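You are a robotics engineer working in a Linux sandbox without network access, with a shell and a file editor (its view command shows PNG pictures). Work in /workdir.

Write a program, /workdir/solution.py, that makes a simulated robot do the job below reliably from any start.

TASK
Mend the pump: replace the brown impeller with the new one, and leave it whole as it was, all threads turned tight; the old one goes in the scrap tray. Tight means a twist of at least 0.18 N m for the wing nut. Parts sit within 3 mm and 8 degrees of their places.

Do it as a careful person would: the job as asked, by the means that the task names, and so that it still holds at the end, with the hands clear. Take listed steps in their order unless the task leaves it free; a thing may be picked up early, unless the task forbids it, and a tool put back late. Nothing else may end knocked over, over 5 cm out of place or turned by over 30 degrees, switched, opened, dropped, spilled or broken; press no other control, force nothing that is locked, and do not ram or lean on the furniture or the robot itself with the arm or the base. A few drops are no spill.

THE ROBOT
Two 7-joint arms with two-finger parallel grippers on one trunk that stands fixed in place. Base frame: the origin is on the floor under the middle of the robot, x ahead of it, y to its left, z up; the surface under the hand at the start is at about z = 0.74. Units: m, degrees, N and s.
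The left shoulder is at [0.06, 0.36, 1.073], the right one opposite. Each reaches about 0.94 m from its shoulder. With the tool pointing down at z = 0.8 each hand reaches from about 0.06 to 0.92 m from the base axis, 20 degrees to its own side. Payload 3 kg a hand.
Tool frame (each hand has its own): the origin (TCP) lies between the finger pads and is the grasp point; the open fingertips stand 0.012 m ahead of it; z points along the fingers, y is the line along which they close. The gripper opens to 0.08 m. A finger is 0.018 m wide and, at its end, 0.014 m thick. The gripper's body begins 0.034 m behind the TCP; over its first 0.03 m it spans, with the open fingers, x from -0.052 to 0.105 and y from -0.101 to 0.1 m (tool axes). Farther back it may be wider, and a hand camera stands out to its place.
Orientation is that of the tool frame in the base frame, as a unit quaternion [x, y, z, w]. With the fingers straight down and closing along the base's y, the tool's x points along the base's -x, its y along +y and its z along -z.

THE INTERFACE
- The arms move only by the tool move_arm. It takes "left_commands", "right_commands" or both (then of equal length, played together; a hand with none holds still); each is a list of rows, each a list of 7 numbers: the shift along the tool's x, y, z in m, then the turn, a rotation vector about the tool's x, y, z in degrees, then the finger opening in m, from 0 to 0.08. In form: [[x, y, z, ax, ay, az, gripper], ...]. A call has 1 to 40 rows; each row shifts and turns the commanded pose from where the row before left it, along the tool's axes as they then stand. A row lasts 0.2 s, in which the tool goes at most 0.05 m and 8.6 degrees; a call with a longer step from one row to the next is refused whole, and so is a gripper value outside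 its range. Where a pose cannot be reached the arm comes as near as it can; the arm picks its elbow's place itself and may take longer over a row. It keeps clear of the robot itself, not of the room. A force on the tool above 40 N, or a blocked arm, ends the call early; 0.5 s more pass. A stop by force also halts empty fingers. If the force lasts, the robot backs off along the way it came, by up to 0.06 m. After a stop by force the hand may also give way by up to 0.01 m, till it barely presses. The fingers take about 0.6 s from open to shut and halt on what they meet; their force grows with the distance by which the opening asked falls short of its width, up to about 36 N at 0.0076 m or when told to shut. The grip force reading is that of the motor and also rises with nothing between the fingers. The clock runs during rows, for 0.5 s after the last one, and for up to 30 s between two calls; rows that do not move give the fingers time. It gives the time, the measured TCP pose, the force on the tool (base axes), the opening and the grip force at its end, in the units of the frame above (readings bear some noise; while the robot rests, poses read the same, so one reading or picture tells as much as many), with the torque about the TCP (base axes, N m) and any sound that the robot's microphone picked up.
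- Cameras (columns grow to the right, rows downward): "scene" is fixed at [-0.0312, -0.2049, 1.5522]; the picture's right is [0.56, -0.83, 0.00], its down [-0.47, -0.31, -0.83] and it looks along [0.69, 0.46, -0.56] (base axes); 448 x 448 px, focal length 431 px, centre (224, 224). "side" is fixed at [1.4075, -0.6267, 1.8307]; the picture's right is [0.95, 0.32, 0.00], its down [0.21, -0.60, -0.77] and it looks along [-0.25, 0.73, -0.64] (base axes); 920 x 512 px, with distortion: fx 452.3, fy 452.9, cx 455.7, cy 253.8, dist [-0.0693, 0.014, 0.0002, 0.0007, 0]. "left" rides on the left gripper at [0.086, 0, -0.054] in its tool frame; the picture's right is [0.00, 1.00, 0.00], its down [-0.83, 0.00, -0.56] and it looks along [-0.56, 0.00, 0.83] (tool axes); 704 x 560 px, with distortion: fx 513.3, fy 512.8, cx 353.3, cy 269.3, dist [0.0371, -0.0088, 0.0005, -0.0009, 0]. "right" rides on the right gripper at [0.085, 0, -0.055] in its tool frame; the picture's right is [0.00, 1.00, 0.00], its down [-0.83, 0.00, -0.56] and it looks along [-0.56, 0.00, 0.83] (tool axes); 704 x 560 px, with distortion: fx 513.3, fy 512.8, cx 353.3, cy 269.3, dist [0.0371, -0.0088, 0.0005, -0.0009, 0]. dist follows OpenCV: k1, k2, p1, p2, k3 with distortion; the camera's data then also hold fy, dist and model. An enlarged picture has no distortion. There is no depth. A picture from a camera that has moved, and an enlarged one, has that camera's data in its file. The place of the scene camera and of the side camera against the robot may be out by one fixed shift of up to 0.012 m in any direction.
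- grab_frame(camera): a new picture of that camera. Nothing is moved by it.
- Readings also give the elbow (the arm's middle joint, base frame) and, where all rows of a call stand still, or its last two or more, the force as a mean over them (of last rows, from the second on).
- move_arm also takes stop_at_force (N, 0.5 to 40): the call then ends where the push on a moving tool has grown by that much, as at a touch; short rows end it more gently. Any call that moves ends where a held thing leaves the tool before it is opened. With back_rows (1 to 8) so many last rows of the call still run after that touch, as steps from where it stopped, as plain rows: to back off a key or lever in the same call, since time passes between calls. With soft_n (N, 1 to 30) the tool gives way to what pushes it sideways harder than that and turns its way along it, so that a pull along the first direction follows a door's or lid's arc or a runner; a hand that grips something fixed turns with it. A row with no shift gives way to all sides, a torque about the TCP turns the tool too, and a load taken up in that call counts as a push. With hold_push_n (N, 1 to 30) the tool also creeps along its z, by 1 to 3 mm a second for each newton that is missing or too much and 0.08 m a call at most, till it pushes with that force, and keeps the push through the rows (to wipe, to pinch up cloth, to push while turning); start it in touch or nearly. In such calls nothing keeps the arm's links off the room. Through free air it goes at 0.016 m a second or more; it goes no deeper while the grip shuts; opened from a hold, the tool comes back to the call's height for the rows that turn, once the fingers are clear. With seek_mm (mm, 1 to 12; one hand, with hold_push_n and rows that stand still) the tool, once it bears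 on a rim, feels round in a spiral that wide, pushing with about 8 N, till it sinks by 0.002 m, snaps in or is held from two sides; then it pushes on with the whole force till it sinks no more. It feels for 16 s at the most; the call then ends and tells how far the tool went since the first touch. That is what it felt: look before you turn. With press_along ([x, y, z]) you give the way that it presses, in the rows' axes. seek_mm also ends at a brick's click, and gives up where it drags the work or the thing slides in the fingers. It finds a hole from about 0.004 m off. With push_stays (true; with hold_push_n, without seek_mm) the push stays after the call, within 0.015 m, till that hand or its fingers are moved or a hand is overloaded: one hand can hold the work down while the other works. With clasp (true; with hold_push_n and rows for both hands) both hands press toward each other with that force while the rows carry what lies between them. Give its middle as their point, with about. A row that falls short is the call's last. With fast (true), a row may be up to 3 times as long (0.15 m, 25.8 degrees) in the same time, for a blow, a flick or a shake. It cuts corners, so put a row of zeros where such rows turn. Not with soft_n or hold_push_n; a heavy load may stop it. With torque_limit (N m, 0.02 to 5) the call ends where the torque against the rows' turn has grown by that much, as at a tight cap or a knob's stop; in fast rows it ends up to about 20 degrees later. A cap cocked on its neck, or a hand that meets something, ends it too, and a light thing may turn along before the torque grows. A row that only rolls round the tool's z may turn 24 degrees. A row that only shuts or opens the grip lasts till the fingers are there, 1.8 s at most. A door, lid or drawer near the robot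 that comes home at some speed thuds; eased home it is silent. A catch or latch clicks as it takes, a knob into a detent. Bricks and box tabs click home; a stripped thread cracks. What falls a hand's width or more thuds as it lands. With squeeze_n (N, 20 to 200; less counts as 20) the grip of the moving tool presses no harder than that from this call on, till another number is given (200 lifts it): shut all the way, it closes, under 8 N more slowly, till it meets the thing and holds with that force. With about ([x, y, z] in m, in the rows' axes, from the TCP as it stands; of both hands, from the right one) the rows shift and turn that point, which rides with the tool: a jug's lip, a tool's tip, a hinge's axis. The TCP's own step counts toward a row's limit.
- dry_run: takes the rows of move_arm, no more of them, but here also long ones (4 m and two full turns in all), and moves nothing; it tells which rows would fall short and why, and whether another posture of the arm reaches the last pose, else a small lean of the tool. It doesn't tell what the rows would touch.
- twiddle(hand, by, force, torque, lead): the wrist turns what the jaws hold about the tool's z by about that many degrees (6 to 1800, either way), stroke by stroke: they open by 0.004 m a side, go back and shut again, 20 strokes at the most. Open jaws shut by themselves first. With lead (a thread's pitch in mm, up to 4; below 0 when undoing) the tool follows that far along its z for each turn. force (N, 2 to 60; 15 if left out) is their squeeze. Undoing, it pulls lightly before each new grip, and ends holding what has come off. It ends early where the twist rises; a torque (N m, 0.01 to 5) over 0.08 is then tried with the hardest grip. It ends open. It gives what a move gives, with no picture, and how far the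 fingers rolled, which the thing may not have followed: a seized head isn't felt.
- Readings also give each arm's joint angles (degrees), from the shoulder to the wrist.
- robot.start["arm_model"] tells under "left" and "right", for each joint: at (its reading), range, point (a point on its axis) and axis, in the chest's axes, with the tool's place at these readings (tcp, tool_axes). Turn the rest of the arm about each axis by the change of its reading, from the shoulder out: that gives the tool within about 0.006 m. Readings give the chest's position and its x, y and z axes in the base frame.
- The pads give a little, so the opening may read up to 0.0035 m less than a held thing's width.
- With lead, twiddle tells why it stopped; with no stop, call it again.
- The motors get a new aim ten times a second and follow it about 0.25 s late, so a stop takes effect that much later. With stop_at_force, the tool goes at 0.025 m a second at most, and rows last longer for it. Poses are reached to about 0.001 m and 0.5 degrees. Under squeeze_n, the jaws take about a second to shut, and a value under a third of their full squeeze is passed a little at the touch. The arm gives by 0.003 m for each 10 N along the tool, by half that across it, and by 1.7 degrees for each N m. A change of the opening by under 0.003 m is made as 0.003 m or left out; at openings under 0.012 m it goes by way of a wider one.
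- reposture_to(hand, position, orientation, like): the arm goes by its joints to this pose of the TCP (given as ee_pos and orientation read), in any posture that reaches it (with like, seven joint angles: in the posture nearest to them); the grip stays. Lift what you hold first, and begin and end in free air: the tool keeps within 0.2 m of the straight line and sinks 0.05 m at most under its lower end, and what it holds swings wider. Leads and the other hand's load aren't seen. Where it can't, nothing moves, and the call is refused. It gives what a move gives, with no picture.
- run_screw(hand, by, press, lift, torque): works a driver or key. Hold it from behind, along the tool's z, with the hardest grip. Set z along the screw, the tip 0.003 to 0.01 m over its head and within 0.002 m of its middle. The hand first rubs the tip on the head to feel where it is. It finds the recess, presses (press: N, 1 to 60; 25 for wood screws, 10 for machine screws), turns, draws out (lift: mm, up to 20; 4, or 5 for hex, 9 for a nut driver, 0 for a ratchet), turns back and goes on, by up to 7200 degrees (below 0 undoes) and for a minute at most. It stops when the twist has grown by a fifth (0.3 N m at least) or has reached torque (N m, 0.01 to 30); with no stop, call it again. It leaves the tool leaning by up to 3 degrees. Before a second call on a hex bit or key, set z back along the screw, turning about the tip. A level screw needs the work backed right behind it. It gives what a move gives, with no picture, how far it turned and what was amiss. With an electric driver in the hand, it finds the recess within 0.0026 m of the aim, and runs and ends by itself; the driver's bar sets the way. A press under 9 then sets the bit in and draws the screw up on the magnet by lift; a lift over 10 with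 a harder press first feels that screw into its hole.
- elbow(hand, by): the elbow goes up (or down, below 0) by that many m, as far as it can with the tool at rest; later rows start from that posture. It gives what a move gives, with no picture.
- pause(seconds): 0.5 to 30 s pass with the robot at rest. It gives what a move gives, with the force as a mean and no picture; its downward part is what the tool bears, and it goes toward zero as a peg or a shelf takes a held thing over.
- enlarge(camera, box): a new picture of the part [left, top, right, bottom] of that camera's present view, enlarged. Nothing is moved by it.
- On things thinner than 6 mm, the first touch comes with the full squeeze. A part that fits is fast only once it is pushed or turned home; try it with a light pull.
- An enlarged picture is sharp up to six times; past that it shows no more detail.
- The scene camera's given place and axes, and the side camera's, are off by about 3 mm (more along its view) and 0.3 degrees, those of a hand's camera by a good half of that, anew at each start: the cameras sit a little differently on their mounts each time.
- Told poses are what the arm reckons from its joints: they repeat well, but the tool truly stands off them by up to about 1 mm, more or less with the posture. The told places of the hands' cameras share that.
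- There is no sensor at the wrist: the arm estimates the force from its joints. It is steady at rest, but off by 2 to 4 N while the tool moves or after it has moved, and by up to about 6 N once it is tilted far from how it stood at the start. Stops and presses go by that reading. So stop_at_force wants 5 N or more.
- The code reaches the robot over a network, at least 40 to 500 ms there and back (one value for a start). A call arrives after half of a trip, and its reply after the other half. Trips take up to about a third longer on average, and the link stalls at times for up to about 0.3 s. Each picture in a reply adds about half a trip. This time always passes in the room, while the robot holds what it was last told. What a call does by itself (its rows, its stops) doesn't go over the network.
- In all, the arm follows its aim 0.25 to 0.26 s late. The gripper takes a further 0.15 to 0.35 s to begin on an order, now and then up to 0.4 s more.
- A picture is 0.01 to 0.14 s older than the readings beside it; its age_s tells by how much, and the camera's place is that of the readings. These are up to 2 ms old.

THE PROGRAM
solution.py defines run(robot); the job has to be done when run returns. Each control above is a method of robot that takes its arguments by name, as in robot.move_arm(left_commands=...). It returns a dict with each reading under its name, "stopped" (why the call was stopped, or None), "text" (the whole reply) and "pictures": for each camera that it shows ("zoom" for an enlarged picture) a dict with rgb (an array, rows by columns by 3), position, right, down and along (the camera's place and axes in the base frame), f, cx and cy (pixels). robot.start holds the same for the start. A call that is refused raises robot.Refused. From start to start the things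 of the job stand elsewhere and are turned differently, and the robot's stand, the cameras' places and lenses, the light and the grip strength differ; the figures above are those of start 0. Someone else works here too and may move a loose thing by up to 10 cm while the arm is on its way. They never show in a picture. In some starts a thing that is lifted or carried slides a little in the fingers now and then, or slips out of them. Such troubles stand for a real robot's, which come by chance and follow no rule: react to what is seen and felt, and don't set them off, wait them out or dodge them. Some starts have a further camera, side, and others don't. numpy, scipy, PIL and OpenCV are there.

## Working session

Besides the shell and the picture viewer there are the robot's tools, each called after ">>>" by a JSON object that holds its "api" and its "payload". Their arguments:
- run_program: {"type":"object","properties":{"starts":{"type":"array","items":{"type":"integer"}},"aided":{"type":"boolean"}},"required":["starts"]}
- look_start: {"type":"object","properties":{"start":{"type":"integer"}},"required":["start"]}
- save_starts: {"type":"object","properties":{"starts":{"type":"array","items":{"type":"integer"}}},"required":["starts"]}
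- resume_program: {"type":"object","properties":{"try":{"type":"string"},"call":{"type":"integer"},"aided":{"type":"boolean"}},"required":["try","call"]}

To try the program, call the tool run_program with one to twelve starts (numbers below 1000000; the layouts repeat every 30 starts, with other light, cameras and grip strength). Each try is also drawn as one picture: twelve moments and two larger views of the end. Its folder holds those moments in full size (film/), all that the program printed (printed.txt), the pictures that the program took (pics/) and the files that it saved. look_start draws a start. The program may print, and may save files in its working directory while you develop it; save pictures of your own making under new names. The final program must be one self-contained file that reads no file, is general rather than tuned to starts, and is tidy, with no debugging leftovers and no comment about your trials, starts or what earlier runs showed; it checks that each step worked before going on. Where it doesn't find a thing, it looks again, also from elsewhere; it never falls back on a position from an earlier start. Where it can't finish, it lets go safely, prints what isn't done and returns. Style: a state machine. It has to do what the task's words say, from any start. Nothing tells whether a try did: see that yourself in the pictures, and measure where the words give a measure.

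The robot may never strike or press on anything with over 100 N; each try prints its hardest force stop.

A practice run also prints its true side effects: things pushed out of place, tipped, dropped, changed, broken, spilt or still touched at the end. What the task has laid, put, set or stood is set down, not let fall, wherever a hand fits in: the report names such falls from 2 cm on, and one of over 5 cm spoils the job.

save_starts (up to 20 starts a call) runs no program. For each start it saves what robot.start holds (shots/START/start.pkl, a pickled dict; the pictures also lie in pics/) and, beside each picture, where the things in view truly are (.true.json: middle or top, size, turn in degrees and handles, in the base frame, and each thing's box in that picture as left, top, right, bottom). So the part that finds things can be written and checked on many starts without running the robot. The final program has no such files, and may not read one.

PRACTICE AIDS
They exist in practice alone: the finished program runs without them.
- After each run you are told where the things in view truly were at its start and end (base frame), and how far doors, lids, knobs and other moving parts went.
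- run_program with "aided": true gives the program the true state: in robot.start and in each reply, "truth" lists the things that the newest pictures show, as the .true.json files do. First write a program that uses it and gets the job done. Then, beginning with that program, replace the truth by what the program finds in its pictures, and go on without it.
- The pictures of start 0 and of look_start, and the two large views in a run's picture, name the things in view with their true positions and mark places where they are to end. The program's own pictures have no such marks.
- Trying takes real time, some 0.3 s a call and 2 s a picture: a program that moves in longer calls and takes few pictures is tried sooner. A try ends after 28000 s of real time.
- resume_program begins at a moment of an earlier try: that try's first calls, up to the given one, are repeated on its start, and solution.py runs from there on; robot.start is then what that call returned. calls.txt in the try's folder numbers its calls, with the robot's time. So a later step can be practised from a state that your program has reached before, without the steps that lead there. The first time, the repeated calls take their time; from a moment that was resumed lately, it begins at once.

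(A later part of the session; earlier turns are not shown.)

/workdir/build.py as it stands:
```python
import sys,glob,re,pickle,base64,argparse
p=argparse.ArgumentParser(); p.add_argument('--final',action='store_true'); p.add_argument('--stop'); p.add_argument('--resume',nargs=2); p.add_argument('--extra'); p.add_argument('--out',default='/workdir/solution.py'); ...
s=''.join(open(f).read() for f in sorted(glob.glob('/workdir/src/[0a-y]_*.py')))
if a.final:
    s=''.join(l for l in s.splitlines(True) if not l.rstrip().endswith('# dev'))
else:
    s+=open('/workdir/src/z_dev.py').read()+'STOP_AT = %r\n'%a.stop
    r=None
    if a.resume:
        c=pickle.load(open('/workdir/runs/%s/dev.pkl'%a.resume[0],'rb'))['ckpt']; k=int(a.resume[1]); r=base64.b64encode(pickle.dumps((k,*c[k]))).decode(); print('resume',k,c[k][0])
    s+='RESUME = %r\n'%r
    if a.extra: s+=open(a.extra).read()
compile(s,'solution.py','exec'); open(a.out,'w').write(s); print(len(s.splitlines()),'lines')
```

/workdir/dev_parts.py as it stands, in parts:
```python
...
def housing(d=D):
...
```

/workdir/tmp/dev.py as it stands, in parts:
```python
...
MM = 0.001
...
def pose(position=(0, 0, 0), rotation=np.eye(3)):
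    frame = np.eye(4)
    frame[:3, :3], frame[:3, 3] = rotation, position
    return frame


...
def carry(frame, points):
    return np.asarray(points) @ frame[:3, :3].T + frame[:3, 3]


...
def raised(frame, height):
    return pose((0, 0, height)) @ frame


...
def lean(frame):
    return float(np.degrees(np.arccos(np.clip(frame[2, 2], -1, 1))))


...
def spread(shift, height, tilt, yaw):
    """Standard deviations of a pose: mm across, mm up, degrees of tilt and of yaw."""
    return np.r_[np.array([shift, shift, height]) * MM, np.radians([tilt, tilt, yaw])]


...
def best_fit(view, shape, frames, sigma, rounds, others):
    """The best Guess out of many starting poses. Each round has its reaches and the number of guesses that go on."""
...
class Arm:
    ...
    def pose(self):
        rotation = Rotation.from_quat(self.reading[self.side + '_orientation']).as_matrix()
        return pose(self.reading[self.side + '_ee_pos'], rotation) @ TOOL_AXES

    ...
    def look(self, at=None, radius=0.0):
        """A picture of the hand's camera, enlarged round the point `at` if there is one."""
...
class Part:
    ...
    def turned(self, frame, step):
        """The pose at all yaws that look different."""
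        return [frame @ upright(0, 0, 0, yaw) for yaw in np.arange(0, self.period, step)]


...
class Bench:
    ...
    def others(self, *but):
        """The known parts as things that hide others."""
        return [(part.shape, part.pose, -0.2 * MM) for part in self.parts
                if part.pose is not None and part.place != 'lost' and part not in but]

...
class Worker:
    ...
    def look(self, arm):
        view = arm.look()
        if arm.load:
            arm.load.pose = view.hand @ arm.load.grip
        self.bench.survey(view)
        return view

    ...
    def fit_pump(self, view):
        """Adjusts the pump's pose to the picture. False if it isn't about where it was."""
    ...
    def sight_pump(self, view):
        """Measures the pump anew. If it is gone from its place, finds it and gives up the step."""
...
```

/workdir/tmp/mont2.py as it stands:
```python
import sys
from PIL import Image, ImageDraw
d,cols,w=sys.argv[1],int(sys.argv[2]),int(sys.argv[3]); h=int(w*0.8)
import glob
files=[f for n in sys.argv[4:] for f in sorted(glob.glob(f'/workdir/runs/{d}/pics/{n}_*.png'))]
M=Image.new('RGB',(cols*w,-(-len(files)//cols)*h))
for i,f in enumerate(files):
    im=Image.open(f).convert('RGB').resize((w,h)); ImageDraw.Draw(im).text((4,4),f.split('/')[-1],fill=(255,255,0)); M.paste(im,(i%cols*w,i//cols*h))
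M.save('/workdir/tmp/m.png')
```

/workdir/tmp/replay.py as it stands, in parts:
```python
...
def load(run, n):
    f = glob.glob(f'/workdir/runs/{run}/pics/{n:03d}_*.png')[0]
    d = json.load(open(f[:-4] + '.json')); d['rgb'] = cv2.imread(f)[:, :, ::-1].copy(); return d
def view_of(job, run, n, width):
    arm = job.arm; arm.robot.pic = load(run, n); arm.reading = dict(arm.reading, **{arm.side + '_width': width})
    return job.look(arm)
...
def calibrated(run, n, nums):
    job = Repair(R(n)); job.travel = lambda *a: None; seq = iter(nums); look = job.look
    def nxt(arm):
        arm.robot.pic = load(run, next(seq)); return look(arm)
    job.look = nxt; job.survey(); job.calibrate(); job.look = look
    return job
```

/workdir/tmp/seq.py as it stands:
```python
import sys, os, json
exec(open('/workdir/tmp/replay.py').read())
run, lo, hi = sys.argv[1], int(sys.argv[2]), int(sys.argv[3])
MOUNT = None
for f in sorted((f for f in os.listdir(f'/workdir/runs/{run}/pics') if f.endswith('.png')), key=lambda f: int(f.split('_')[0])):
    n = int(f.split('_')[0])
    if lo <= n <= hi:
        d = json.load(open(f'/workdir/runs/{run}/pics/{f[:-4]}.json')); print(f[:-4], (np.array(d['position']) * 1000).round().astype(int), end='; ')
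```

```bash
cd /workdir; python3 build.py --out tmp/dev.py; md5sum solution.py; ls runs/057_start142/pics | grep png | head -24 | tr '\n' ' '; echo; ls runs/057_start147/pics | grep png | head -24 | tr '\n' ' '; echo; grep -n "def calibrate" -A40 solution.py
```

```text
2413 lines
893eccd8bd6753ce86cf3c57cb4bfc96  solution.py
000_left.png 000_right.png 000_scene.png 000_side.png 004_left.png 006_left.png 009_left.png 011_left.png 014_left.png 016_left.png 020_left.png 021_zoom.png 024_left.png 033_left.png 038_left.png 043_left.png 046_left.png 047_zoom.png 049_left.png 055_left.png 060_left.png 065_left.png 070_left.png 075_left.png 
000_left.png 000_right.png 000_scene.png 000_side.png 004_left.png 007_left.png 010_left.png 012_left.png 015_left.png 017_left.png 020_left.png 033_left.png 036_left.png 037_zoom.png 039_left.png 050_left.png 055_left.png 060_left.png 066_left.png 071_left.png 077_left.png 082_left.png 087_left.png 092_left.png 
1291:    def calibrate_camera(self, arm, part, shape):
1292-        """Finds how the camera sits on its mount from pictures of one thing with the wrist rolled round."""
1293-        bench = self.bench
1294-        height = max(shape.top(part.pose) + 0.06, self.safe_height(arm))
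1295-        place = arm.within_reach(upright(*part.pose[:2, 3], height))
1296-        views = []
1297-        for roll in (135, 45, -45, -135):
1298-            self.travel(arm, place @ upright(0, 0, 0, arm.middle_yaw(place[:3, 3]) + roll))
1299-            views.append(self.look(arm))
1300-        others = bench.others(part, bench.housing, bench.old) if shape is PUMP else bench.around(part)
1301-        if part is bench.motor or lean(part.pose) < 1 and part.pose[2, 3] < BOARD_Z + 0.02:
1302-            level = BOARD_Z if bench.board_outline(0.007)[cell_of(part.middle)] else TABLE_Z
1303-            prior = upright(*part.pose[:2, 3], level, heading(part.pose))
1304-            guess = Guess(shape, part.pose, spread(10, 0.3, 0.3, 8), prior)
1305-        else:
1306-            guess = Guess(shape, part.pose, spread(10, 4, 8, 8))
1307-        mount = Guess(None, arm.correction, spread(2.5, 2.5, 0.2, 0.2), np.eye(4))
1308-        fit([guess], views, (16, 13, 10, 7, 5, 3, 2, 1, 0.7), others, mount)
1309-        if guess.score < 0.5:
1310-            self.search(part)
1311-            raise Trouble(f'the {part.name} could not be measured')
1312-        arm.correction, arm.calibrated = mount.pose, True
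1313-        self.found(part, guess.pose)
1314-
1315-    def sight_load(self, arm, view=None):
1316-        """Measures how the part sits between the fingers. False if it can't be made out there."""
1317-        part = arm.load
1318-        if view is None and part.is_small:
1319-            view = arm.look(carry(arm.pose @ part.grip, part.shape.middle), 1.3 * part.shape.radius)
1320-        view = view or arm.look()
1321-        seen = view.from_hand()
1322-        sigma = np.r_[np.array([2, 0.6, 1.2]) * MM, np.radians([1.5, 5, 1.5 if part.shape is NUT else 5])]
1323-        guess = Guess(part.shape, part.grip, sigma)
1324-        fit([guess], [seen], (2, 1, 0.6, 0.4) if part.is_small else (4, 2, 1, 0.6))
1325-        if guess.score < 0.7:
1326-            for pitch, slide in ((-24, 0), (-12, 0), (12, 0), (24, 0), (0, 3), (0, -3), (0, -8), (0, -14)):
1327-                other = Guess(part.shape, raised(pitched(pitch), slide * MM) @ part.grip, 2.5 * sigma)
1328-                fit([other], [seen], (6, 4, 2, 1, 0.6))
1329-                guess = other if other.score > guess.score + 0.04 else guess
1330-        if guess.score > 0.45:
1331-            part.grip = guess.pose
--
2178:    def calibrate(self):
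2179-        self.calibrate_camera(self.arm, self.bench.motor, PUMP)
2180-        self.home = self.bench.motor.pose
2181-        return 'draw_pump_near'
2182-
2183-    def draw_pump_near(self):
2184-        motor = self.bench.motor
2185-        if self.spare_at_pump(motor.pose) < 0.02:
2186-            self.carry_pump(self.work_place())
2187-            if self.spare_at_pump(motor.pose) < 0.015:
2188-                raise Trouble('the pump is still too far away')
2189-        return 'take_off_nuts'
2190-
2191-    def take_off_nuts(self):
2192-        if self.tight and self.spare_at_pump(self.bench.motor.pose) < 0.014:
2193-            return 'draw_pump_near'
2194-        for nut in self.bench.nuts:
2195-            if nut.place == 'pump' or nut in self.tight:
2196-                self.unscrew(nut)
2197-                self.tight.discard(nut)
2198-                self.arm.rise(0.012, 0.004).run()
2199-                self.put_aside(self.arm)
2200-                return 'take_off_nuts'
2201-        return 'take_off_housing'
2202-
2203-    def take_off_housing(self):
2204-        arm, bench, housing = self.arm, self.bench, self.bench.housing
2205-        for nut in bench.nuts:
2206-            if nut.place == 'bench' and nut.pose[2, 3] > BOARD_Z + 0.03:
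2207-                self.bring(nut)
2208-                self.put_aside(arm)
2209-        if housing.place == 'pump':
2210-            self.grasp(arm, housing)
2211-            start, idle = arm.pose, arm.force[2]
2212-            self.take(arm, housing)
2213-            free = arm.rise(0.036, 0.004).rest(2).run(stop_at_force=GUARD_FORCE)
2214-            if not free or idle - arm.force[2] > 0.75 * MOTOR_WEIGHT:
2215-                arm.line(start, 0.004).rest(1).run()
2216-                self.leave_on_pump(housing)
2217-                raise Trouble('the housing sticks')
2218-            self.put_aside(arm)
```

```bash
cd /workdir; sed -n 1,22p runs/057_start142/calls.txt | cut -c1-100; sed -n 1,22p runs/057_start147/calls.txt | cut -c1-100; grep -n "def survey" -A30 solution.py; grep -n "    def look(self, arm" -A22 solution.py; grep -n "    def look(self, point" -A22 solution.py; grep -n "def sight_pump" -A30 solution.py
```

```text
1 3.3 s move_arm
2 5.9 s move_arm
3 6.2 s grab_frame
4 10.2 s move_arm
5 10.4 s grab_frame
6 15.2 s move_arm
7 15.4 s grab_frame
8 17.8 s move_arm
9 18.1 s grab_frame
10 20.4 s move_arm
11 20.6 s grab_frame
12 22.9 s move_arm
13 23.2 s grab_frame
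14 25.8 s elbow
15 28.9 s move_arm
16 29.2 s grab_frame
17 29.7 s enlarge
18 32.3 s move_arm
19 32.6 s grab_frame
20 34.2 s move_arm
21 35.5 s move_arm
22 37.3 s move_arm
1 3.3 s move_arm
2 5.8 s move_arm
3 6.1 s grab_frame
4 10.9 s move_arm
5 11.3 s grab_frame
6 16.9 s move_arm
7 17.2 s grab_frame
8 19.7 s move_arm
9 20.0 s grab_frame
10 22.5 s move_arm
11 22.8 s grab_frame
12 25.2 s move_arm
13 25.6 s grab_frame
14 30.0 s move_arm
15 30.3 s grab_frame
16 32.5 s move_arm
17 33.9 s move_arm
18 35.3 s move_arm
19 36.8 s move_arm
20 38.8 s move_arm
21 40.6 s move_arm
22 44.6 s move_arm
974:    def survey(self, view):
975-        """Enters into the map what the picture shows of the board."""
976-        green, inside = view.sample(view.colours['green'], GRID)
977-        held = [(part.shape, part.pose, 0) for part in self.parts if part.place == 'hand']
978-        clear = inside & ~view.sample(view.covered(self.others(), 6) | view.covered(held, 20), GRID)[0]
979-        slant = np.linalg.norm(GRID - view.eye, axis=-1) / (view.eye[2] - BOARD_Z)
980-        clear &= slant < np.where(green, 2.2, 1.4)    # at a slant, the board's sheen may hide its green
981-        self.bare[clear] = green[clear]
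982-        self.board |= cv2.morphologyEx((clear & green).astype(np.uint8), cv2.MORPH_OPEN, np.ones((5, 5))) > 0
983-
984-    def trace_board(self, views, shape, frame):
985-        """Finds the board's top closely round a part, for which its edge may be a step."""
986-        points = np.r_[frame[:2, 3], BOARD_Z] + np.mgrid[-60:61:2, -60:61:2, :1].reshape(3, -1).T * MM
987-        green, other = np.zeros((2, len(points)), bool)
988-        for view in views:
989-            shows, inside = view.sample(view.colours['green'], points)
990-            inside &= ~view.sample(view.covered([(shape, frame, 0)]), points)[0]
991-            green, other = green | inside & shows, other | inside & ~shows
992-        self.board_top = points[green & ~other]
993-
994-    def board_outline(self, margin=0.0):
995-        """The cells within `margin` of the board."""
996-        mask = np.zeros(GRID.shape[:2], np.uint8)
997-        cells = np.argwhere(self.board)[:, ::-1].astype(np.int32)
998-        if len(cells):
999-            middle, size, angle = cv2.minAreaRect(cells)
1000-            corners = cv2.boxPoints((middle, tuple(np.maximum(np.add(size, 2 * margin / CELL), 1)), angle))
1001-            cv2.fillConvexPoly(mask, np.round(corners).astype(np.int32), 1)
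1002-        return mask > 0
1003-
1004-    def back_edge(self):
--
2164:    def survey(self):
2165-        bench, best = self.bench, {}
2166-        wanted = (bench.motor, bench.tray, bench.new)
2167-        for count, (_, view) in enumerate(self.search_views(None)):
2168-            for part in wanted:
2169-                guess = self.spot(view, part)
2170-                if guess and guess.support > best.get(part, 0):
2171-                    best[part] = guess.support
2172-                    self.found(part, guess.pose)
2173-            if count >= 1 and len(best) == len(wanted):
2174-                self.arm = max(self.arms, key=self.spare_at_studs)
2175-                return 'calibrate'
2176-        raise Trouble('not found: ' + ', '.join(part.name for part in wanted if part not in best))
2177-
2178-    def calibrate(self):
2179-        self.calibrate_camera(self.arm, self.bench.motor, PUMP)
2180-        self.home = self.bench.motor.pose
2181-        return 'draw_pump_near'
2182-
2183-    def draw_pump_near(self):
2184-        motor = self.bench.motor
2185-        if self.spare_at_pump(motor.pose) < 0.02:
2186-            self.carry_pump(self.work_place())
2187-            if self.spare_at_pump(motor.pose) < 0.015:
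2188-                raise Trouble('the pump is still too far away')
2189-        return 'take_off_nuts'
2190-
2191-    def take_off_nuts(self):
2192-        if self.tight and self.spare_at_pump(self.bench.motor.pose) < 0.014:
2193-            return 'draw_pump_near'
2194-        for nut in self.bench.nuts:
1133:    def look(self, arm):
1134-        view = arm.look()
1135-        if arm.load:
1136-            arm.load.pose = view.hand @ arm.load.grip
1137-        self.bench.survey(view)
1138-        return view
1139-
1140-    def look_down_on(self, arm, point, height, roll=0.0):
1141-        """A picture with `point` in its middle, taken with the hand at least `height` above it."""
1142-        height = max(height, self.safe_height(arm) - point[2])
1143-        back = max(0.0, (height + 0.055) * np.tan(np.radians(29)) - 0.085)
1144-        hand = upright(*point, arm.middle_yaw(point) + roll) @ pose((-back, 0, height))
1145-        self.travel(arm, arm.within_reach(hand))
1146-        return self.look(arm)
1147-
1148-    def nearer_arm(self, point):
1149-        return self.arm if self.arm.spare_reach(pose(point)) > -0.05 else self.other(self.arm)
1150-
1151-    # -- finding
1152-
1153-    def spot(self, view, part):
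1154-        """Looks for a loose part anywhere in the picture."""
1155-        bench = self.bench
1277:    def sight_pump(self, view):
1278-        """Measures the pump anew. If it is gone from its place, finds it and gives up the step."""
1279-        motor, before = self.bench.motor, self.bench.motor.pose
1280-        if self.fit_pump(view):
1281-            return
1282-        guess = self.spot(view, motor)
1283-        if guess:
1284-            self.found(motor, guess.pose)
1285-        if not guess or not self.fit_pump(view):
1286-            self.search(motor)
1287-        elif distance(motor.pose, before) < 0.02:
1288-            return
1289-        raise Trouble('the pump was not where it had been')
1290-
1291-    def calibrate_camera(self, arm, part, shape):
1292-        """Finds how the camera sits on its mount from pictures of one thing with the wrist rolled round."""
1293-        bench = self.bench
1294-        height = max(shape.top(part.pose) + 0.06, self.safe_height(arm))
1295-        place = arm.within_reach(upright(*part.pose[:2, 3], height))
1296-        views = []
1297-        for roll in (135, 45, -45, -135):
1298-            self.travel(arm, place @ upright(0, 0, 0, arm.middle_yaw(place[:3, 3]) + roll))
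1299-            views.append(self.look(arm))
1300-        others = bench.others(part, bench.housing, bench.old) if shape is PUMP else bench.around(part)
1301-        if part is bench.motor or lean(part.pose) < 1 and part.pose[2, 3] < BOARD_Z + 0.02:
1302-            level = BOARD_Z if bench.board_outline(0.007)[cell_of(part.middle)] else TABLE_Z
1303-            prior = upright(*part.pose[:2, 3], level, heading(part.pose))
1304-            guess = Guess(shape, part.pose, spread(10, 0.3, 0.3, 8), prior)
1305-        else:
1306-            guess = Guess(shape, part.pose, spread(10, 4, 8, 8))
1307-        mount = Guess(None, arm.correction, spread(2.5, 2.5, 0.2, 0.2), np.eye(4))
```

```bash
cd /workdir; cat > tmp/home_check.py <<'EOF'
exec(open('/workdir/tmp/replay.py').read())
for run, n, cal, pairs in (('057_start142', 142, (4, 6, 9, 11, 14, 16), ((421, 422), (452, 453), (465, 466))), ('057_start147', 147, (4, 7, 10, 12, 15, 17), ((426, 427),))):
    job = calibrated(run, n, cal)
    bench, arm = job.bench, job.arm
    new = bench.new
    bench.housing.place = 'bench'; bench.old.place = 'lost'
    for nut in bench.nuts: nut.place = 'lost'
    bench.housing.place = 'lost'
    new.place = 'pump'
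    for a, b in pairs:
        view = view_of(job, run, a, 0.04)
        ok = False
        try:
            job.search = lambda *a: None
            job.sight_pump(view); ok = True
        except Trouble as t:
            ok = job.fit_pump(view)
        seat = bench.seat(new)
        pic = load(run, b)
        arm.robot.enlarge = lambda camera, box: {'pictures': {'zoom': pic}}
        zoom = arm.look(carry(raised(seat, 0.003), new.shape.middle), 1.4 * new.shape.radius)
        poses = [f for lift in (0, 4, 8, 12) for f in new.turned(raised(seat, lift * MM), 20)]
        g = best_fit(zoom, new.shape, poses, spread(0.3, 4, 2, 10), (((3, 2), 4), ((2, 1, 0.6), 1)), bench.others(new))
        print(run, b, ok, 'lift mm', round((g.pose[2, 3] - seat[2, 3]) * 1000, 2), 'xy', ((g.pose[:2, 3] - seat[:2, 3]) * 1000).round(2), 'lean', round(lean(g.pose), 2), 'score', round(g.score, 2))
EOF
python3 tmp/home_check.py
```

```text
    0 #0 spot motor (654.4 172.6 753.7) y-88.3 t0.3 s0.68 o0.84 n451 v1
    0 #0 spot scrap tray (709.3 -124.3 748.7) y-2.6 t0.3 s0.59 o0.57 n47 v1
    0 #0 spot new impeller (529.9 -5.5 749.8) y7.9 t0.5 s0.82 o0.86 n159 v1
    0 #0 spot motor (655.4 172.4 752.4) y-88.0 t0.5 s0.64 o0.82 n438 v2
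    0 #0 spot scrap tray (712.9 -122.8 745.5) y86.8 t0.4 s0.59 o0.89 n72 v2
    0 #0 spot new impeller (529.4 -3.7 750.9) y7.5 t0.5 s0.80 o0.73 n141 v2
    0 #0 calibrate (658.7 173.7 750.0) y-88.3 t0.1 s0.75 o0.00 n1485 v6
    0 #0 mount left (0.8 -0.5 2.4) y-0.0 t0.0 [-0.02 -0.04 -0.03]
    0 #0 pump (658.9 172.4 748.9) y-88.5 t0.0 s0.18 o0.00 n53 v7
    0 #0 spot motor (691.2 123.9 750.4) y-20.7 t0.0 s0.77 o0.67 n359 v7
    0 #0 pump (691.2 123.9 750.4) y-20.7 t0.0 s0.78 o0.00 n360 v7
    0 #0 pump (691.2 123.9 750.4) y-20.7 t0.0 s0.77 o0.00 n359 v7
057_start142 422 True lift mm 7.94 xy [0.09 0.04] lean 3.93 score 0.9
    0 #0 pump (691.1 123.6 750.0) y-20.8 t0.1 s0.73 o0.00 n367 v9
057_start142 453 True lift mm 4.96 xy [-0.07  0.43] lean 3.16 score 0.92
    0 #0 pump (691.3 124.0 750.4) y-20.7 t0.0 s0.78 o0.00 n360 v11
057_start142 466 True lift mm 0.24 xy [-0.05 -0.06] lean 1.9 score 0.92
    0 #0 spot motor (779.2 197.5 751.5) y-110.6 t0.1 s0.62 o0.64 n390 v13
    0 #0 spot scrap tray (637.2 -133.3 750.2) y67.0 t0.1 s0.66 o0.33 n36 v13
    0 #0 spot new impeller (759.2 -94.3 749.7) y19.1 t0.1 s0.68 o0.87 n138 v13
    0 #0 spot motor (785.6 198.8 747.4) y-110.8 t0.5 s0.57 o0.62 n337 v14
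    0 #0 spot scrap tray (638.0 -133.4 750.7) y66.2 t0.0 s0.71 o0.86 n81 v14
    0 #0 spot new impeller (759.5 -95.2 750.3) y18.5 t0.5 s0.62 o0.85 n116 v14
    0 #0 calibrate (783.4 195.1 750.0) y-110.5 t0.1 s0.69 o0.00 n1406 v18
    0 #0 mount left (-0.8 1.0 0.3) y-0.0 t0.1 [ 0.08 -0.03 -0.02]
    0 #0 pump (784.1 192.9 747.3) y-110.3 t0.3 s0.13 o0.00 n65 v19
    0 #0 spot motor (763.9 197.4 749.7) y-110.9 t0.2 s0.76 o0.71 n387 v19
    0 #0 pump (763.9 197.4 749.7) y-110.9 t0.2 s0.76 o0.00 n387 v19
057_start147 427 True lift mm 0.33 xy [0.13 0.33] lean 0.4 score 0.92
```

```bash
cd /workdir; sed -n 1,140p runs/057_start142/calls.txt | awk '{printf "%s:%s:%s ", $1,$2,$4}'; echo; python3 tmp/seq.py 057_start142 0 260
```

```text
1:3.3:move_arm 2:5.9:move_arm 3:6.2:grab_frame 4:10.2:move_arm 5:10.4:grab_frame 6:15.2:move_arm 7:15.4:grab_frame 8:17.8:move_arm 9:18.1:grab_frame 10:20.4:move_arm 11:20.6:grab_frame 12:22.9:move_arm 13:23.2:grab_frame 14:25.8:elbow 15:28.9:move_arm 16:29.2:grab_frame 17:29.7:enlarge 18:32.3:move_arm 19:32.6:grab_frame 20:34.2:move_arm 21:35.5:move_arm 22:37.3:move_arm 23:38.9:move_arm 24:41.8:move_arm 25:43.7:move_arm 26:44.0:grab_frame 27:46.0:move_arm 28:48.3:move_arm 29:51.6:move_arm 30:51.9:grab_frame 31:53.9:move_arm 32:57.0:move_arm 33:60.3:move_arm 34:60.5:grab_frame 35:63.1:move_arm 36:63.4:grab_frame 37:63.9:enlarge 38:66.8:move_arm 39:67.0:grab_frame 40:69.0:move_arm 41:71.3:move_arm 42:74.8:move_arm 43:75.1:grab_frame 44:77.1:move_arm 45:79.6:move_arm 46:83.0:move_arm 47:83.2:grab_frame 48:85.3:move_arm 49:87.8:move_arm 50:91.2:move_arm 51:91.4:grab_frame 52:93.4:move_arm 53:95.9:move_arm 54:99.3:move_arm 55:99.5:grab_frame 56:101.5:move_arm 57:104.1:move_arm 58:107.5:move_arm 59:107.7:grab_frame 60:109.7:move_arm 61:112.3:move_arm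 62:115.6:move_arm 63:115.9:grab_frame 64:117.9:move_arm 65:120.5:move_arm 66:123.9:move_arm 67:124.1:grab_frame 68:126.1:move_arm 69:128.8:move_arm 70:132.1:move_arm 71:132.4:grab_frame 72:134.4:move_arm 73:136.9:move_arm 74:140.3:move_arm 75:140.5:grab_frame 76:142.6:move_arm 77:145.3:move_arm 78:148.6:move_arm 79:148.8:grab_frame 80:150.8:move_arm 81:153.4:move_arm 82:155.1:move_arm 83:155.3:grab_frame 84:158.8:move_arm 85:159.0:grab_frame 86:160.6:move_arm 87:162.0:move_arm 88:163.3:move_arm 89:165.1:move_arm 90:166.6:move_arm 91:168.2:move_arm 92:169.7:move_arm 93:171.2:move_arm 94:172.4:move_arm 95:175.1:move_arm 96:177.4:move_arm 97:177.7:grab_frame 98:178.2:enlarge 99:180.3:move_arm 100:180.5:grab_frame 101:181.1:enlarge 102:183.8:move_arm 103:184.0:grab_frame 104:186.0:move_arm 105:187.4:move_arm 106:190.0:move_arm 107:190.2:grab_frame 108:193.5:move_arm 109:195.7:move_arm 110:195.9:grab_frame 111:196.4:enlarge 112:199.2:move_arm 113:199.4:grab_frame 114:201.4:move_arm 115:202.8:move_arm 116:205.3:move_arm 117:205.6:grab_frame 118:208.7:move_arm 119:210.7:move_arm 120:210.9:grab_frame 121:211.4:enlarge 122:214.1:move_arm 123:214.4:grab_frame 124:216.4:move_arm 125:217.8:move_arm 126:220.4:move_arm 127:220.7:grab_frame 128:221.8:enlarge 129:224.3:move_arm 130:224.6:grab_frame 131:226.2:move_arm 132:227.6:move_arm 133:229.0:move_arm 134:230.8:move_arm 135:232.2:move_arm 136:233.7:move_arm 137:235.3:move_arm 138:236.6:move_arm 139:240.2:move_arm 140:240.4:enlarge 
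000_scene [   16 -1181  1427]; 000_left [ 507  348 1123]; 000_right [ 531 -186 1063]; 000_side [ 242 -404 2203]; 004_left [ 335  259 1235]; 006_left [ 335  -20 1236]; 009_left [629  92 982]; 011_left [573 198 982]; 014_left [679 253 982]; 016_left [735 147 983]; 020_left [710 260 947]; 021_zoom [710 260 947]; 024_left [710 260 901]; 033_left [668 248 901]; 038_left [787 218 901]; 043_left [786 217 901]; 046_left [709 261 947]; 047_zoom [709 261 947]; 049_left [765 243 901]; 055_left [786 217 902]; 060_left [786 218 902]; 065_left [786 218 903]; 070_left [786 218 903]; 075_left [786 218 904]; 080_left [786 218 904]; 085_left [786 219 905]; 090_left [786 219 905]; 095_left [785 218 906]; 100_left [786 218 906]; 104_left [639 134 906]; 107_left [785 220 906]; 121_left [709 260 948]; 122_zoom [709 260 948]; 124_left [709 260 948]; 125_zoom [709 260 948]; 127_left [786 217 907]; 132_left [709 262 947]; 135_left [674 253 946]; 136_zoom [674 253 946]; 139_left [760 246 906]; 143_left [673 253 948]; 147_left [648 232 947]; 148_zoom [648 232 947]; 150_left [730 259 907]; 154_left [648 232 948]; 155_zoom [648 232 948]; 158_left [699 259 907]; 169_zoom [615 394 871]; 170_left [615 394 871]; 176_left [622 198 948]; 177_zoom [622 198 948]; 179_left [718  84 900]; 186_left [723 127 900]; 190_left [718 146 901]; 195_left [717 146 902]; 199_left [718 146 902]; 204_left [718 146 903]; 208_left [717 146 903]; 213_left [717 146 904]; 217_left [717 146 904]; 222_left [717 146 904]; 226_left [717 146 905]; 231_left [718 147 906]; 235_left [717 147 906]; 239_left [717 147 906]; 244_left [560  82 906]; 246_left [717 149 906]; 256_zoom [694 -39 870]; 257_left [694 -39 870]; 
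```

View /workdir/runs/057_start142/film.png

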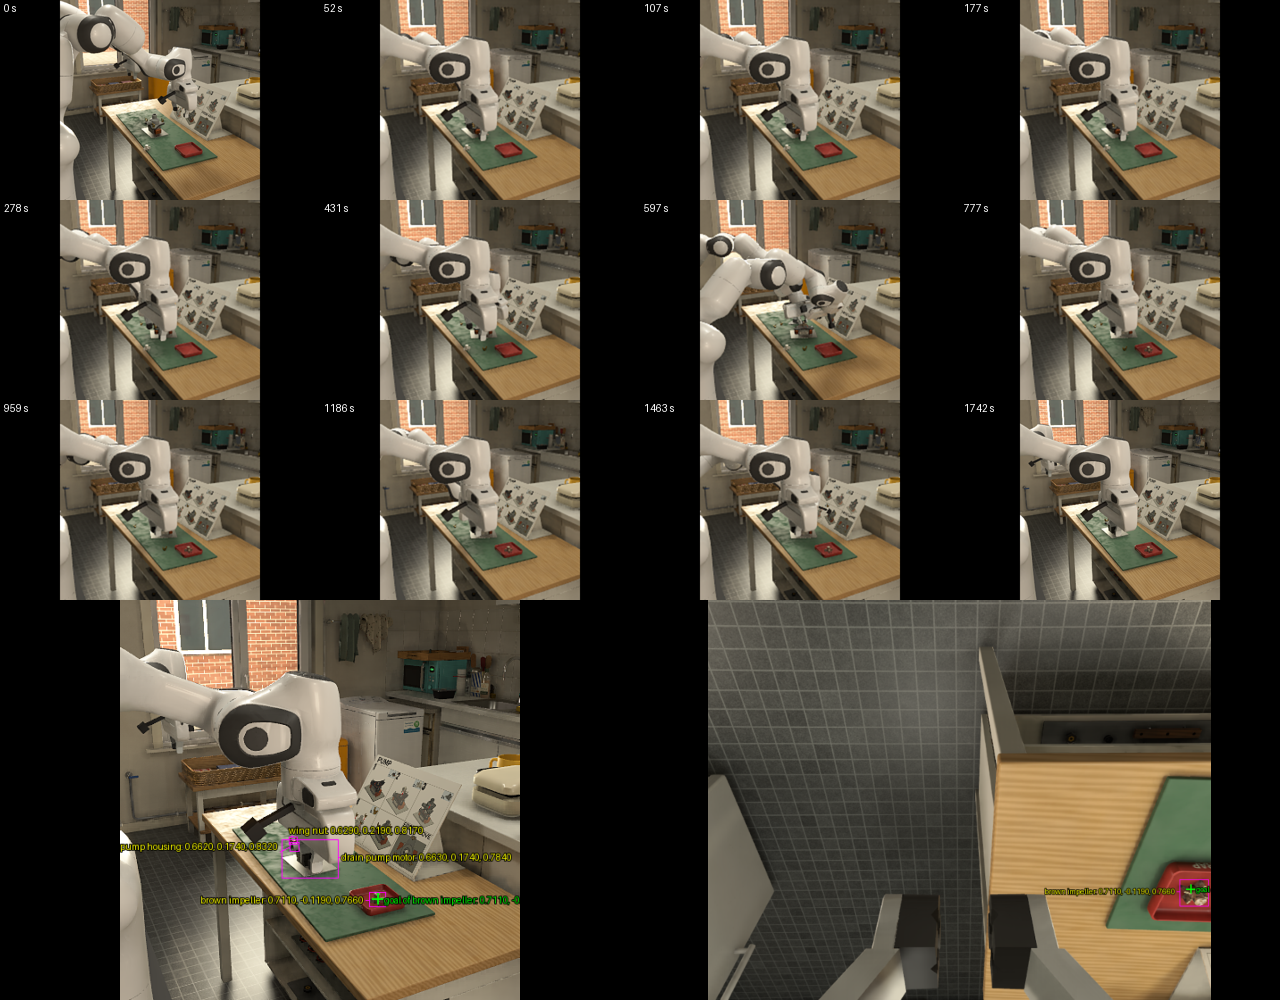

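```bash
cd /workdir; python3 tmp/mont2.py 057_start142 4 420 104 107 121 122 124 127 132 135 139 143 147 150 154 158 170 176
```

```text
(no output)
```

View /workdir/tmp/m.png

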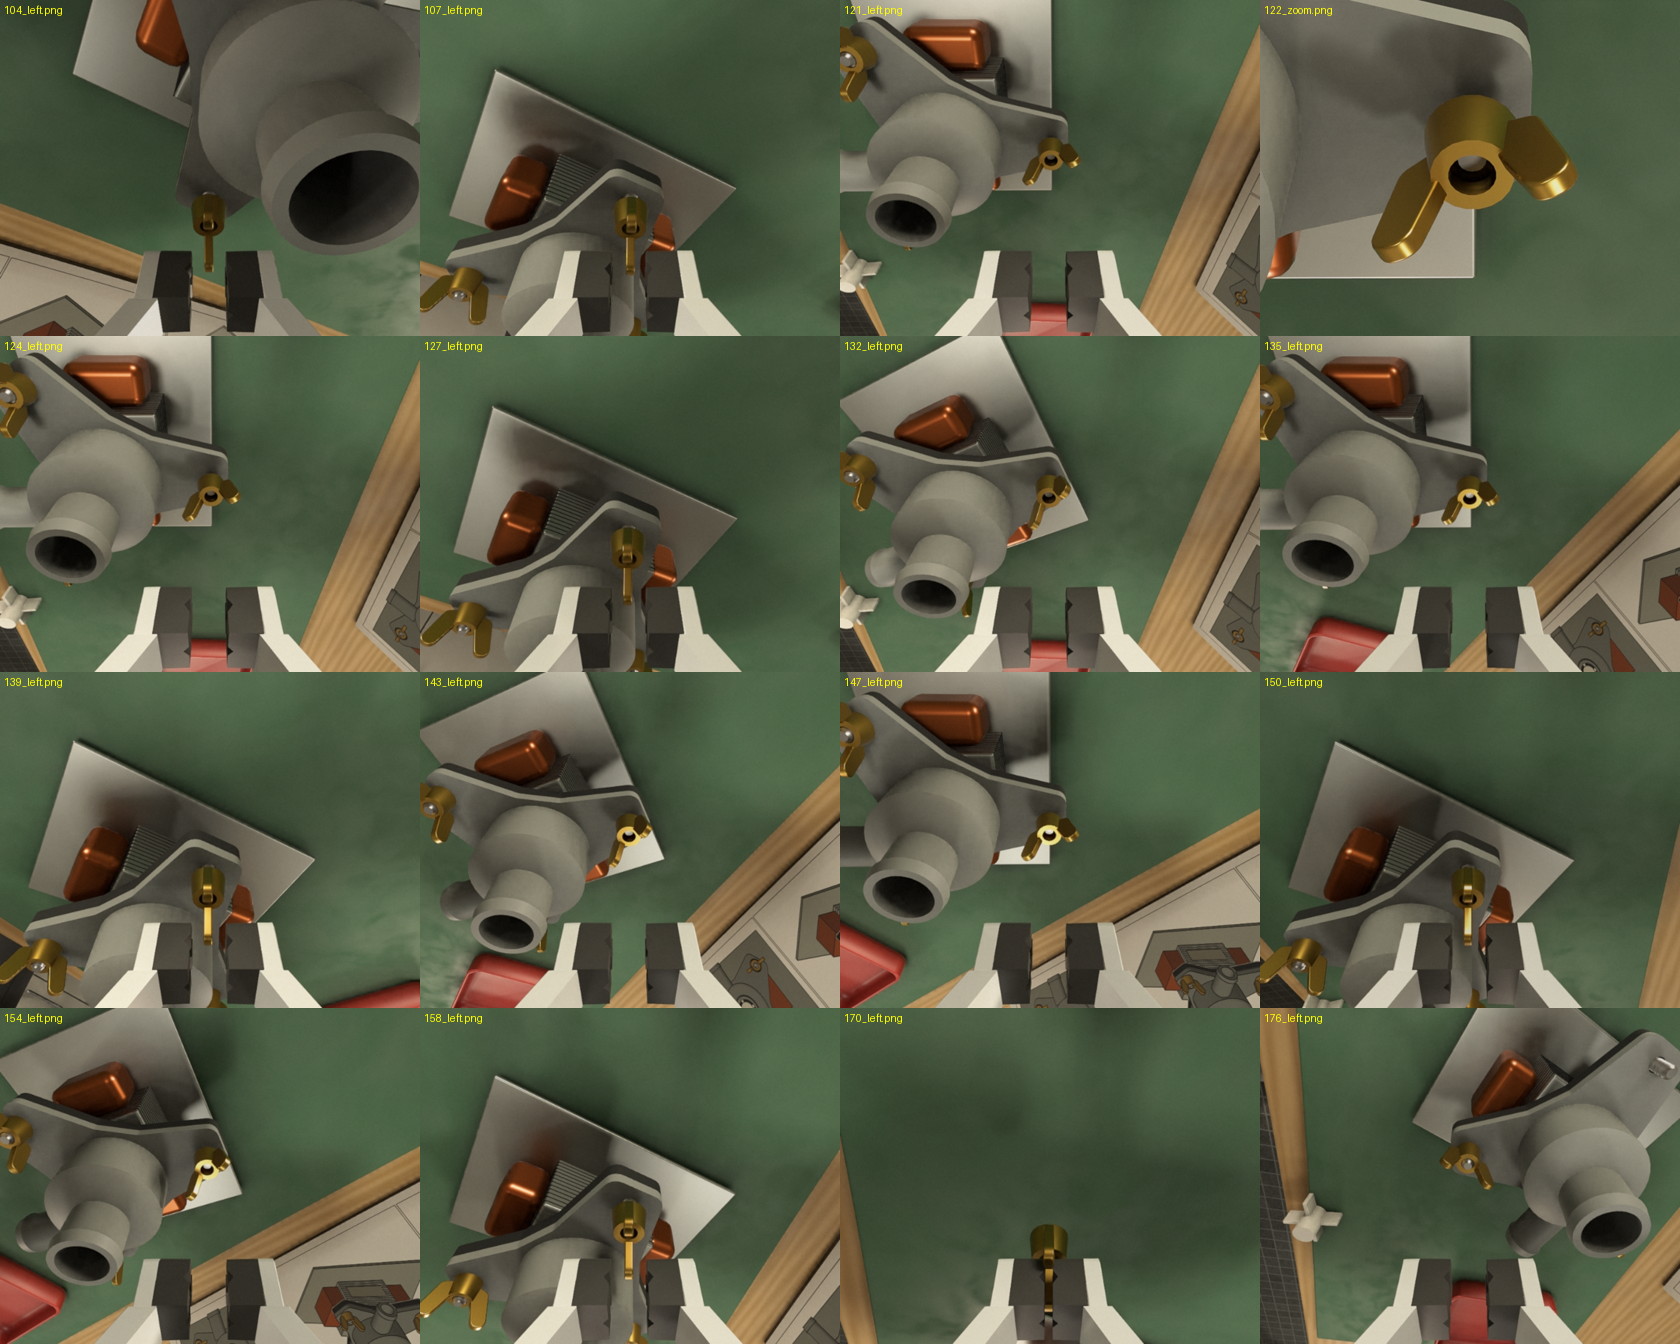

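```bash
cd /workdir; grep -n "def unscrew" -A50 solution.py; grep -n "def grip_nut\|def take_nut\|def nut_grip" -A40 solution.py | head -80
```

```text
1989:    def unscrew(self, nut):
1990-        """Runs the nut off its thread and lifts it from the stud."""
1991-        arm = self.arm
1992-        if self.sight_seated(nut) < THREAD_PITCH:
1993-            self.grip_wings(nut, 1)
1994-            self.turned_by(nut, 30)
1995-            arm.swing(nut.pose[:3, 3], 30, pace=5).rest(1).jaws(SLOT).rest(1).run()
1996-        for _ in range(24):
1997-            at_the_end = self.lift_of(nut) > THREAD_LENGTH - 0.35 * MM
1998-            self.spin(nut, 1)
1999-            if at_the_end:
2000-                self.grip_wings(nut, 0)
2001-                nut.grip = inverse(arm.pose) @ nut.pose
2002-                if self.comes_off(nut):
2003-                    return
2004-                arm.jaws(SLOT).rest(1).run()
2005-        raise Trouble(f'{nut.name} does not come off')
2006-
2007-    def comes_off(self, nut):
2008-        """Lifts the gripped nut off its thread if a light pull shows it free."""
2009-        arm = self.arm
2010-        start, rest = arm.aim, arm.pose
2011-        for height in (0.003, 0.007):
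2012-            arm.line(raised(start, height), 0.002).rest(2).run()
2013-            if arm.pose[2, 3] - rest[2, 3] < height - 1.4 * MM or not nut.fits_jaws(arm.width):
2014-                arm.line(start, 0.002).rest(1).run(stop_at_force=GUARD_FORCE)
2015-                return False
2016-        self.take(arm, nut)
2017-        return True
2018-
2019-    def start_nut(self, nut):
2020-        """Sets the nut on its stud and gives it its first turn."""
2021-        arm = self.arm
2022-        self.bring(nut)
2023-        yaw = self.side_yaw(nut, 55) + heading(nut.grip) - heading(self.bench.seat(nut))
2024-        if self.slip_over(nut, yaw, STUD_TOP - NUT_SEAT - THREAD_LENGTH) > 2 * MM:
2025-            raise Trouble(f'{nut.name} does not go down to its thread')
2026-        arm.load, nut.place = None, 'pump'
2027-        stroke = -140 - arm.roll_of(arm.aim)
2028-        self.turned_by(nut, stroke)
2029-        arm.swing(carry(arm.aim, nut.grip[:3, 3] * (1, 0, 1)), stroke).rest(1).run(torque_limit=0.35)
2030-        arm.jaws(SLOT).rest(1).run()
2031-
2032-    def screw_down(self, nut):
2033-        """Presses and turns the nut till it is seen to run on its thread, then spins it to near its seat."""
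2034-        arm = self.arm
2035-        for _ in range(7):
2036-            if self.sight_seated(nut) < THREAD_LENGTH - 0.7 * MM:
2037-                break
2038-            stroke = self.grip_wings(nut, -1)
2039-            self.turned_by(nut, stroke)
```

```bash
cd /workdir; md5sum solution.py runs/057_start1*/solution.py | awk '{print $1}' | sort | uniq -c; grep -nE "^(import|from) " solution.py; echo ---; grep -nE "open\(|imread|imwrite|pickle|\.save|np\.load|truth|TODO|debug|start [0-9]|trial" solution.py; echo ---; grep -n "print(" solution.py; python3 -c "import ast;ast.parse(open('solution.py').read());print('parses')"; sed -n 1,20p solution.py
```

```text
     11 893eccd8bd6753ce86cf3c57cb4bfc96
8:import copy
9:from contextlib import suppress
10:from dataclasses import dataclass
11:from functools import cached_property
12:from itertools import product
14:import cv2
15:import numpy as np
16:from scipy.spatial.transform import Rotation
---
---
2066:                print(f'The twist on {nut.name} turns the whole pump.')
2073:                print(f'The twist on {nut.name} is {min(twists[-2:]):.2f} N m.')
2116:                print(f'{state}: {trouble}')
2120:            print('The pump is mended.')
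2123:            print('Not done: ' + '; '.join(AIMS[task] for task in tasks[tasks.index(self.task):]) + '.')
parses
"""Mends the drain pump: wing nuts off, housing off, impellers changed, housing on, wing nuts tight.

The parts are found by their colours in the pictures of the hands' cameras and measured by fitting
models of their edges. One arm does the work; the other holds the motor down while the old impeller
is pulled, and passes on what lies out of reach. `Repair`, at the end, is the state machine.
"""

import copy
from contextlib import suppress
from dataclasses import dataclass
from functools import cached_property
from itertools import product

import cv2
import numpy as np
from scipy.spatial.transform import Rotation

MM = 0.001
PIXEL_MIDDLE = 0.5     # a pixel's middle in the coordinates of the cameras' data
CLEAR_STEP = 0.010     # a change of tone per pixel that counts as an edge
```

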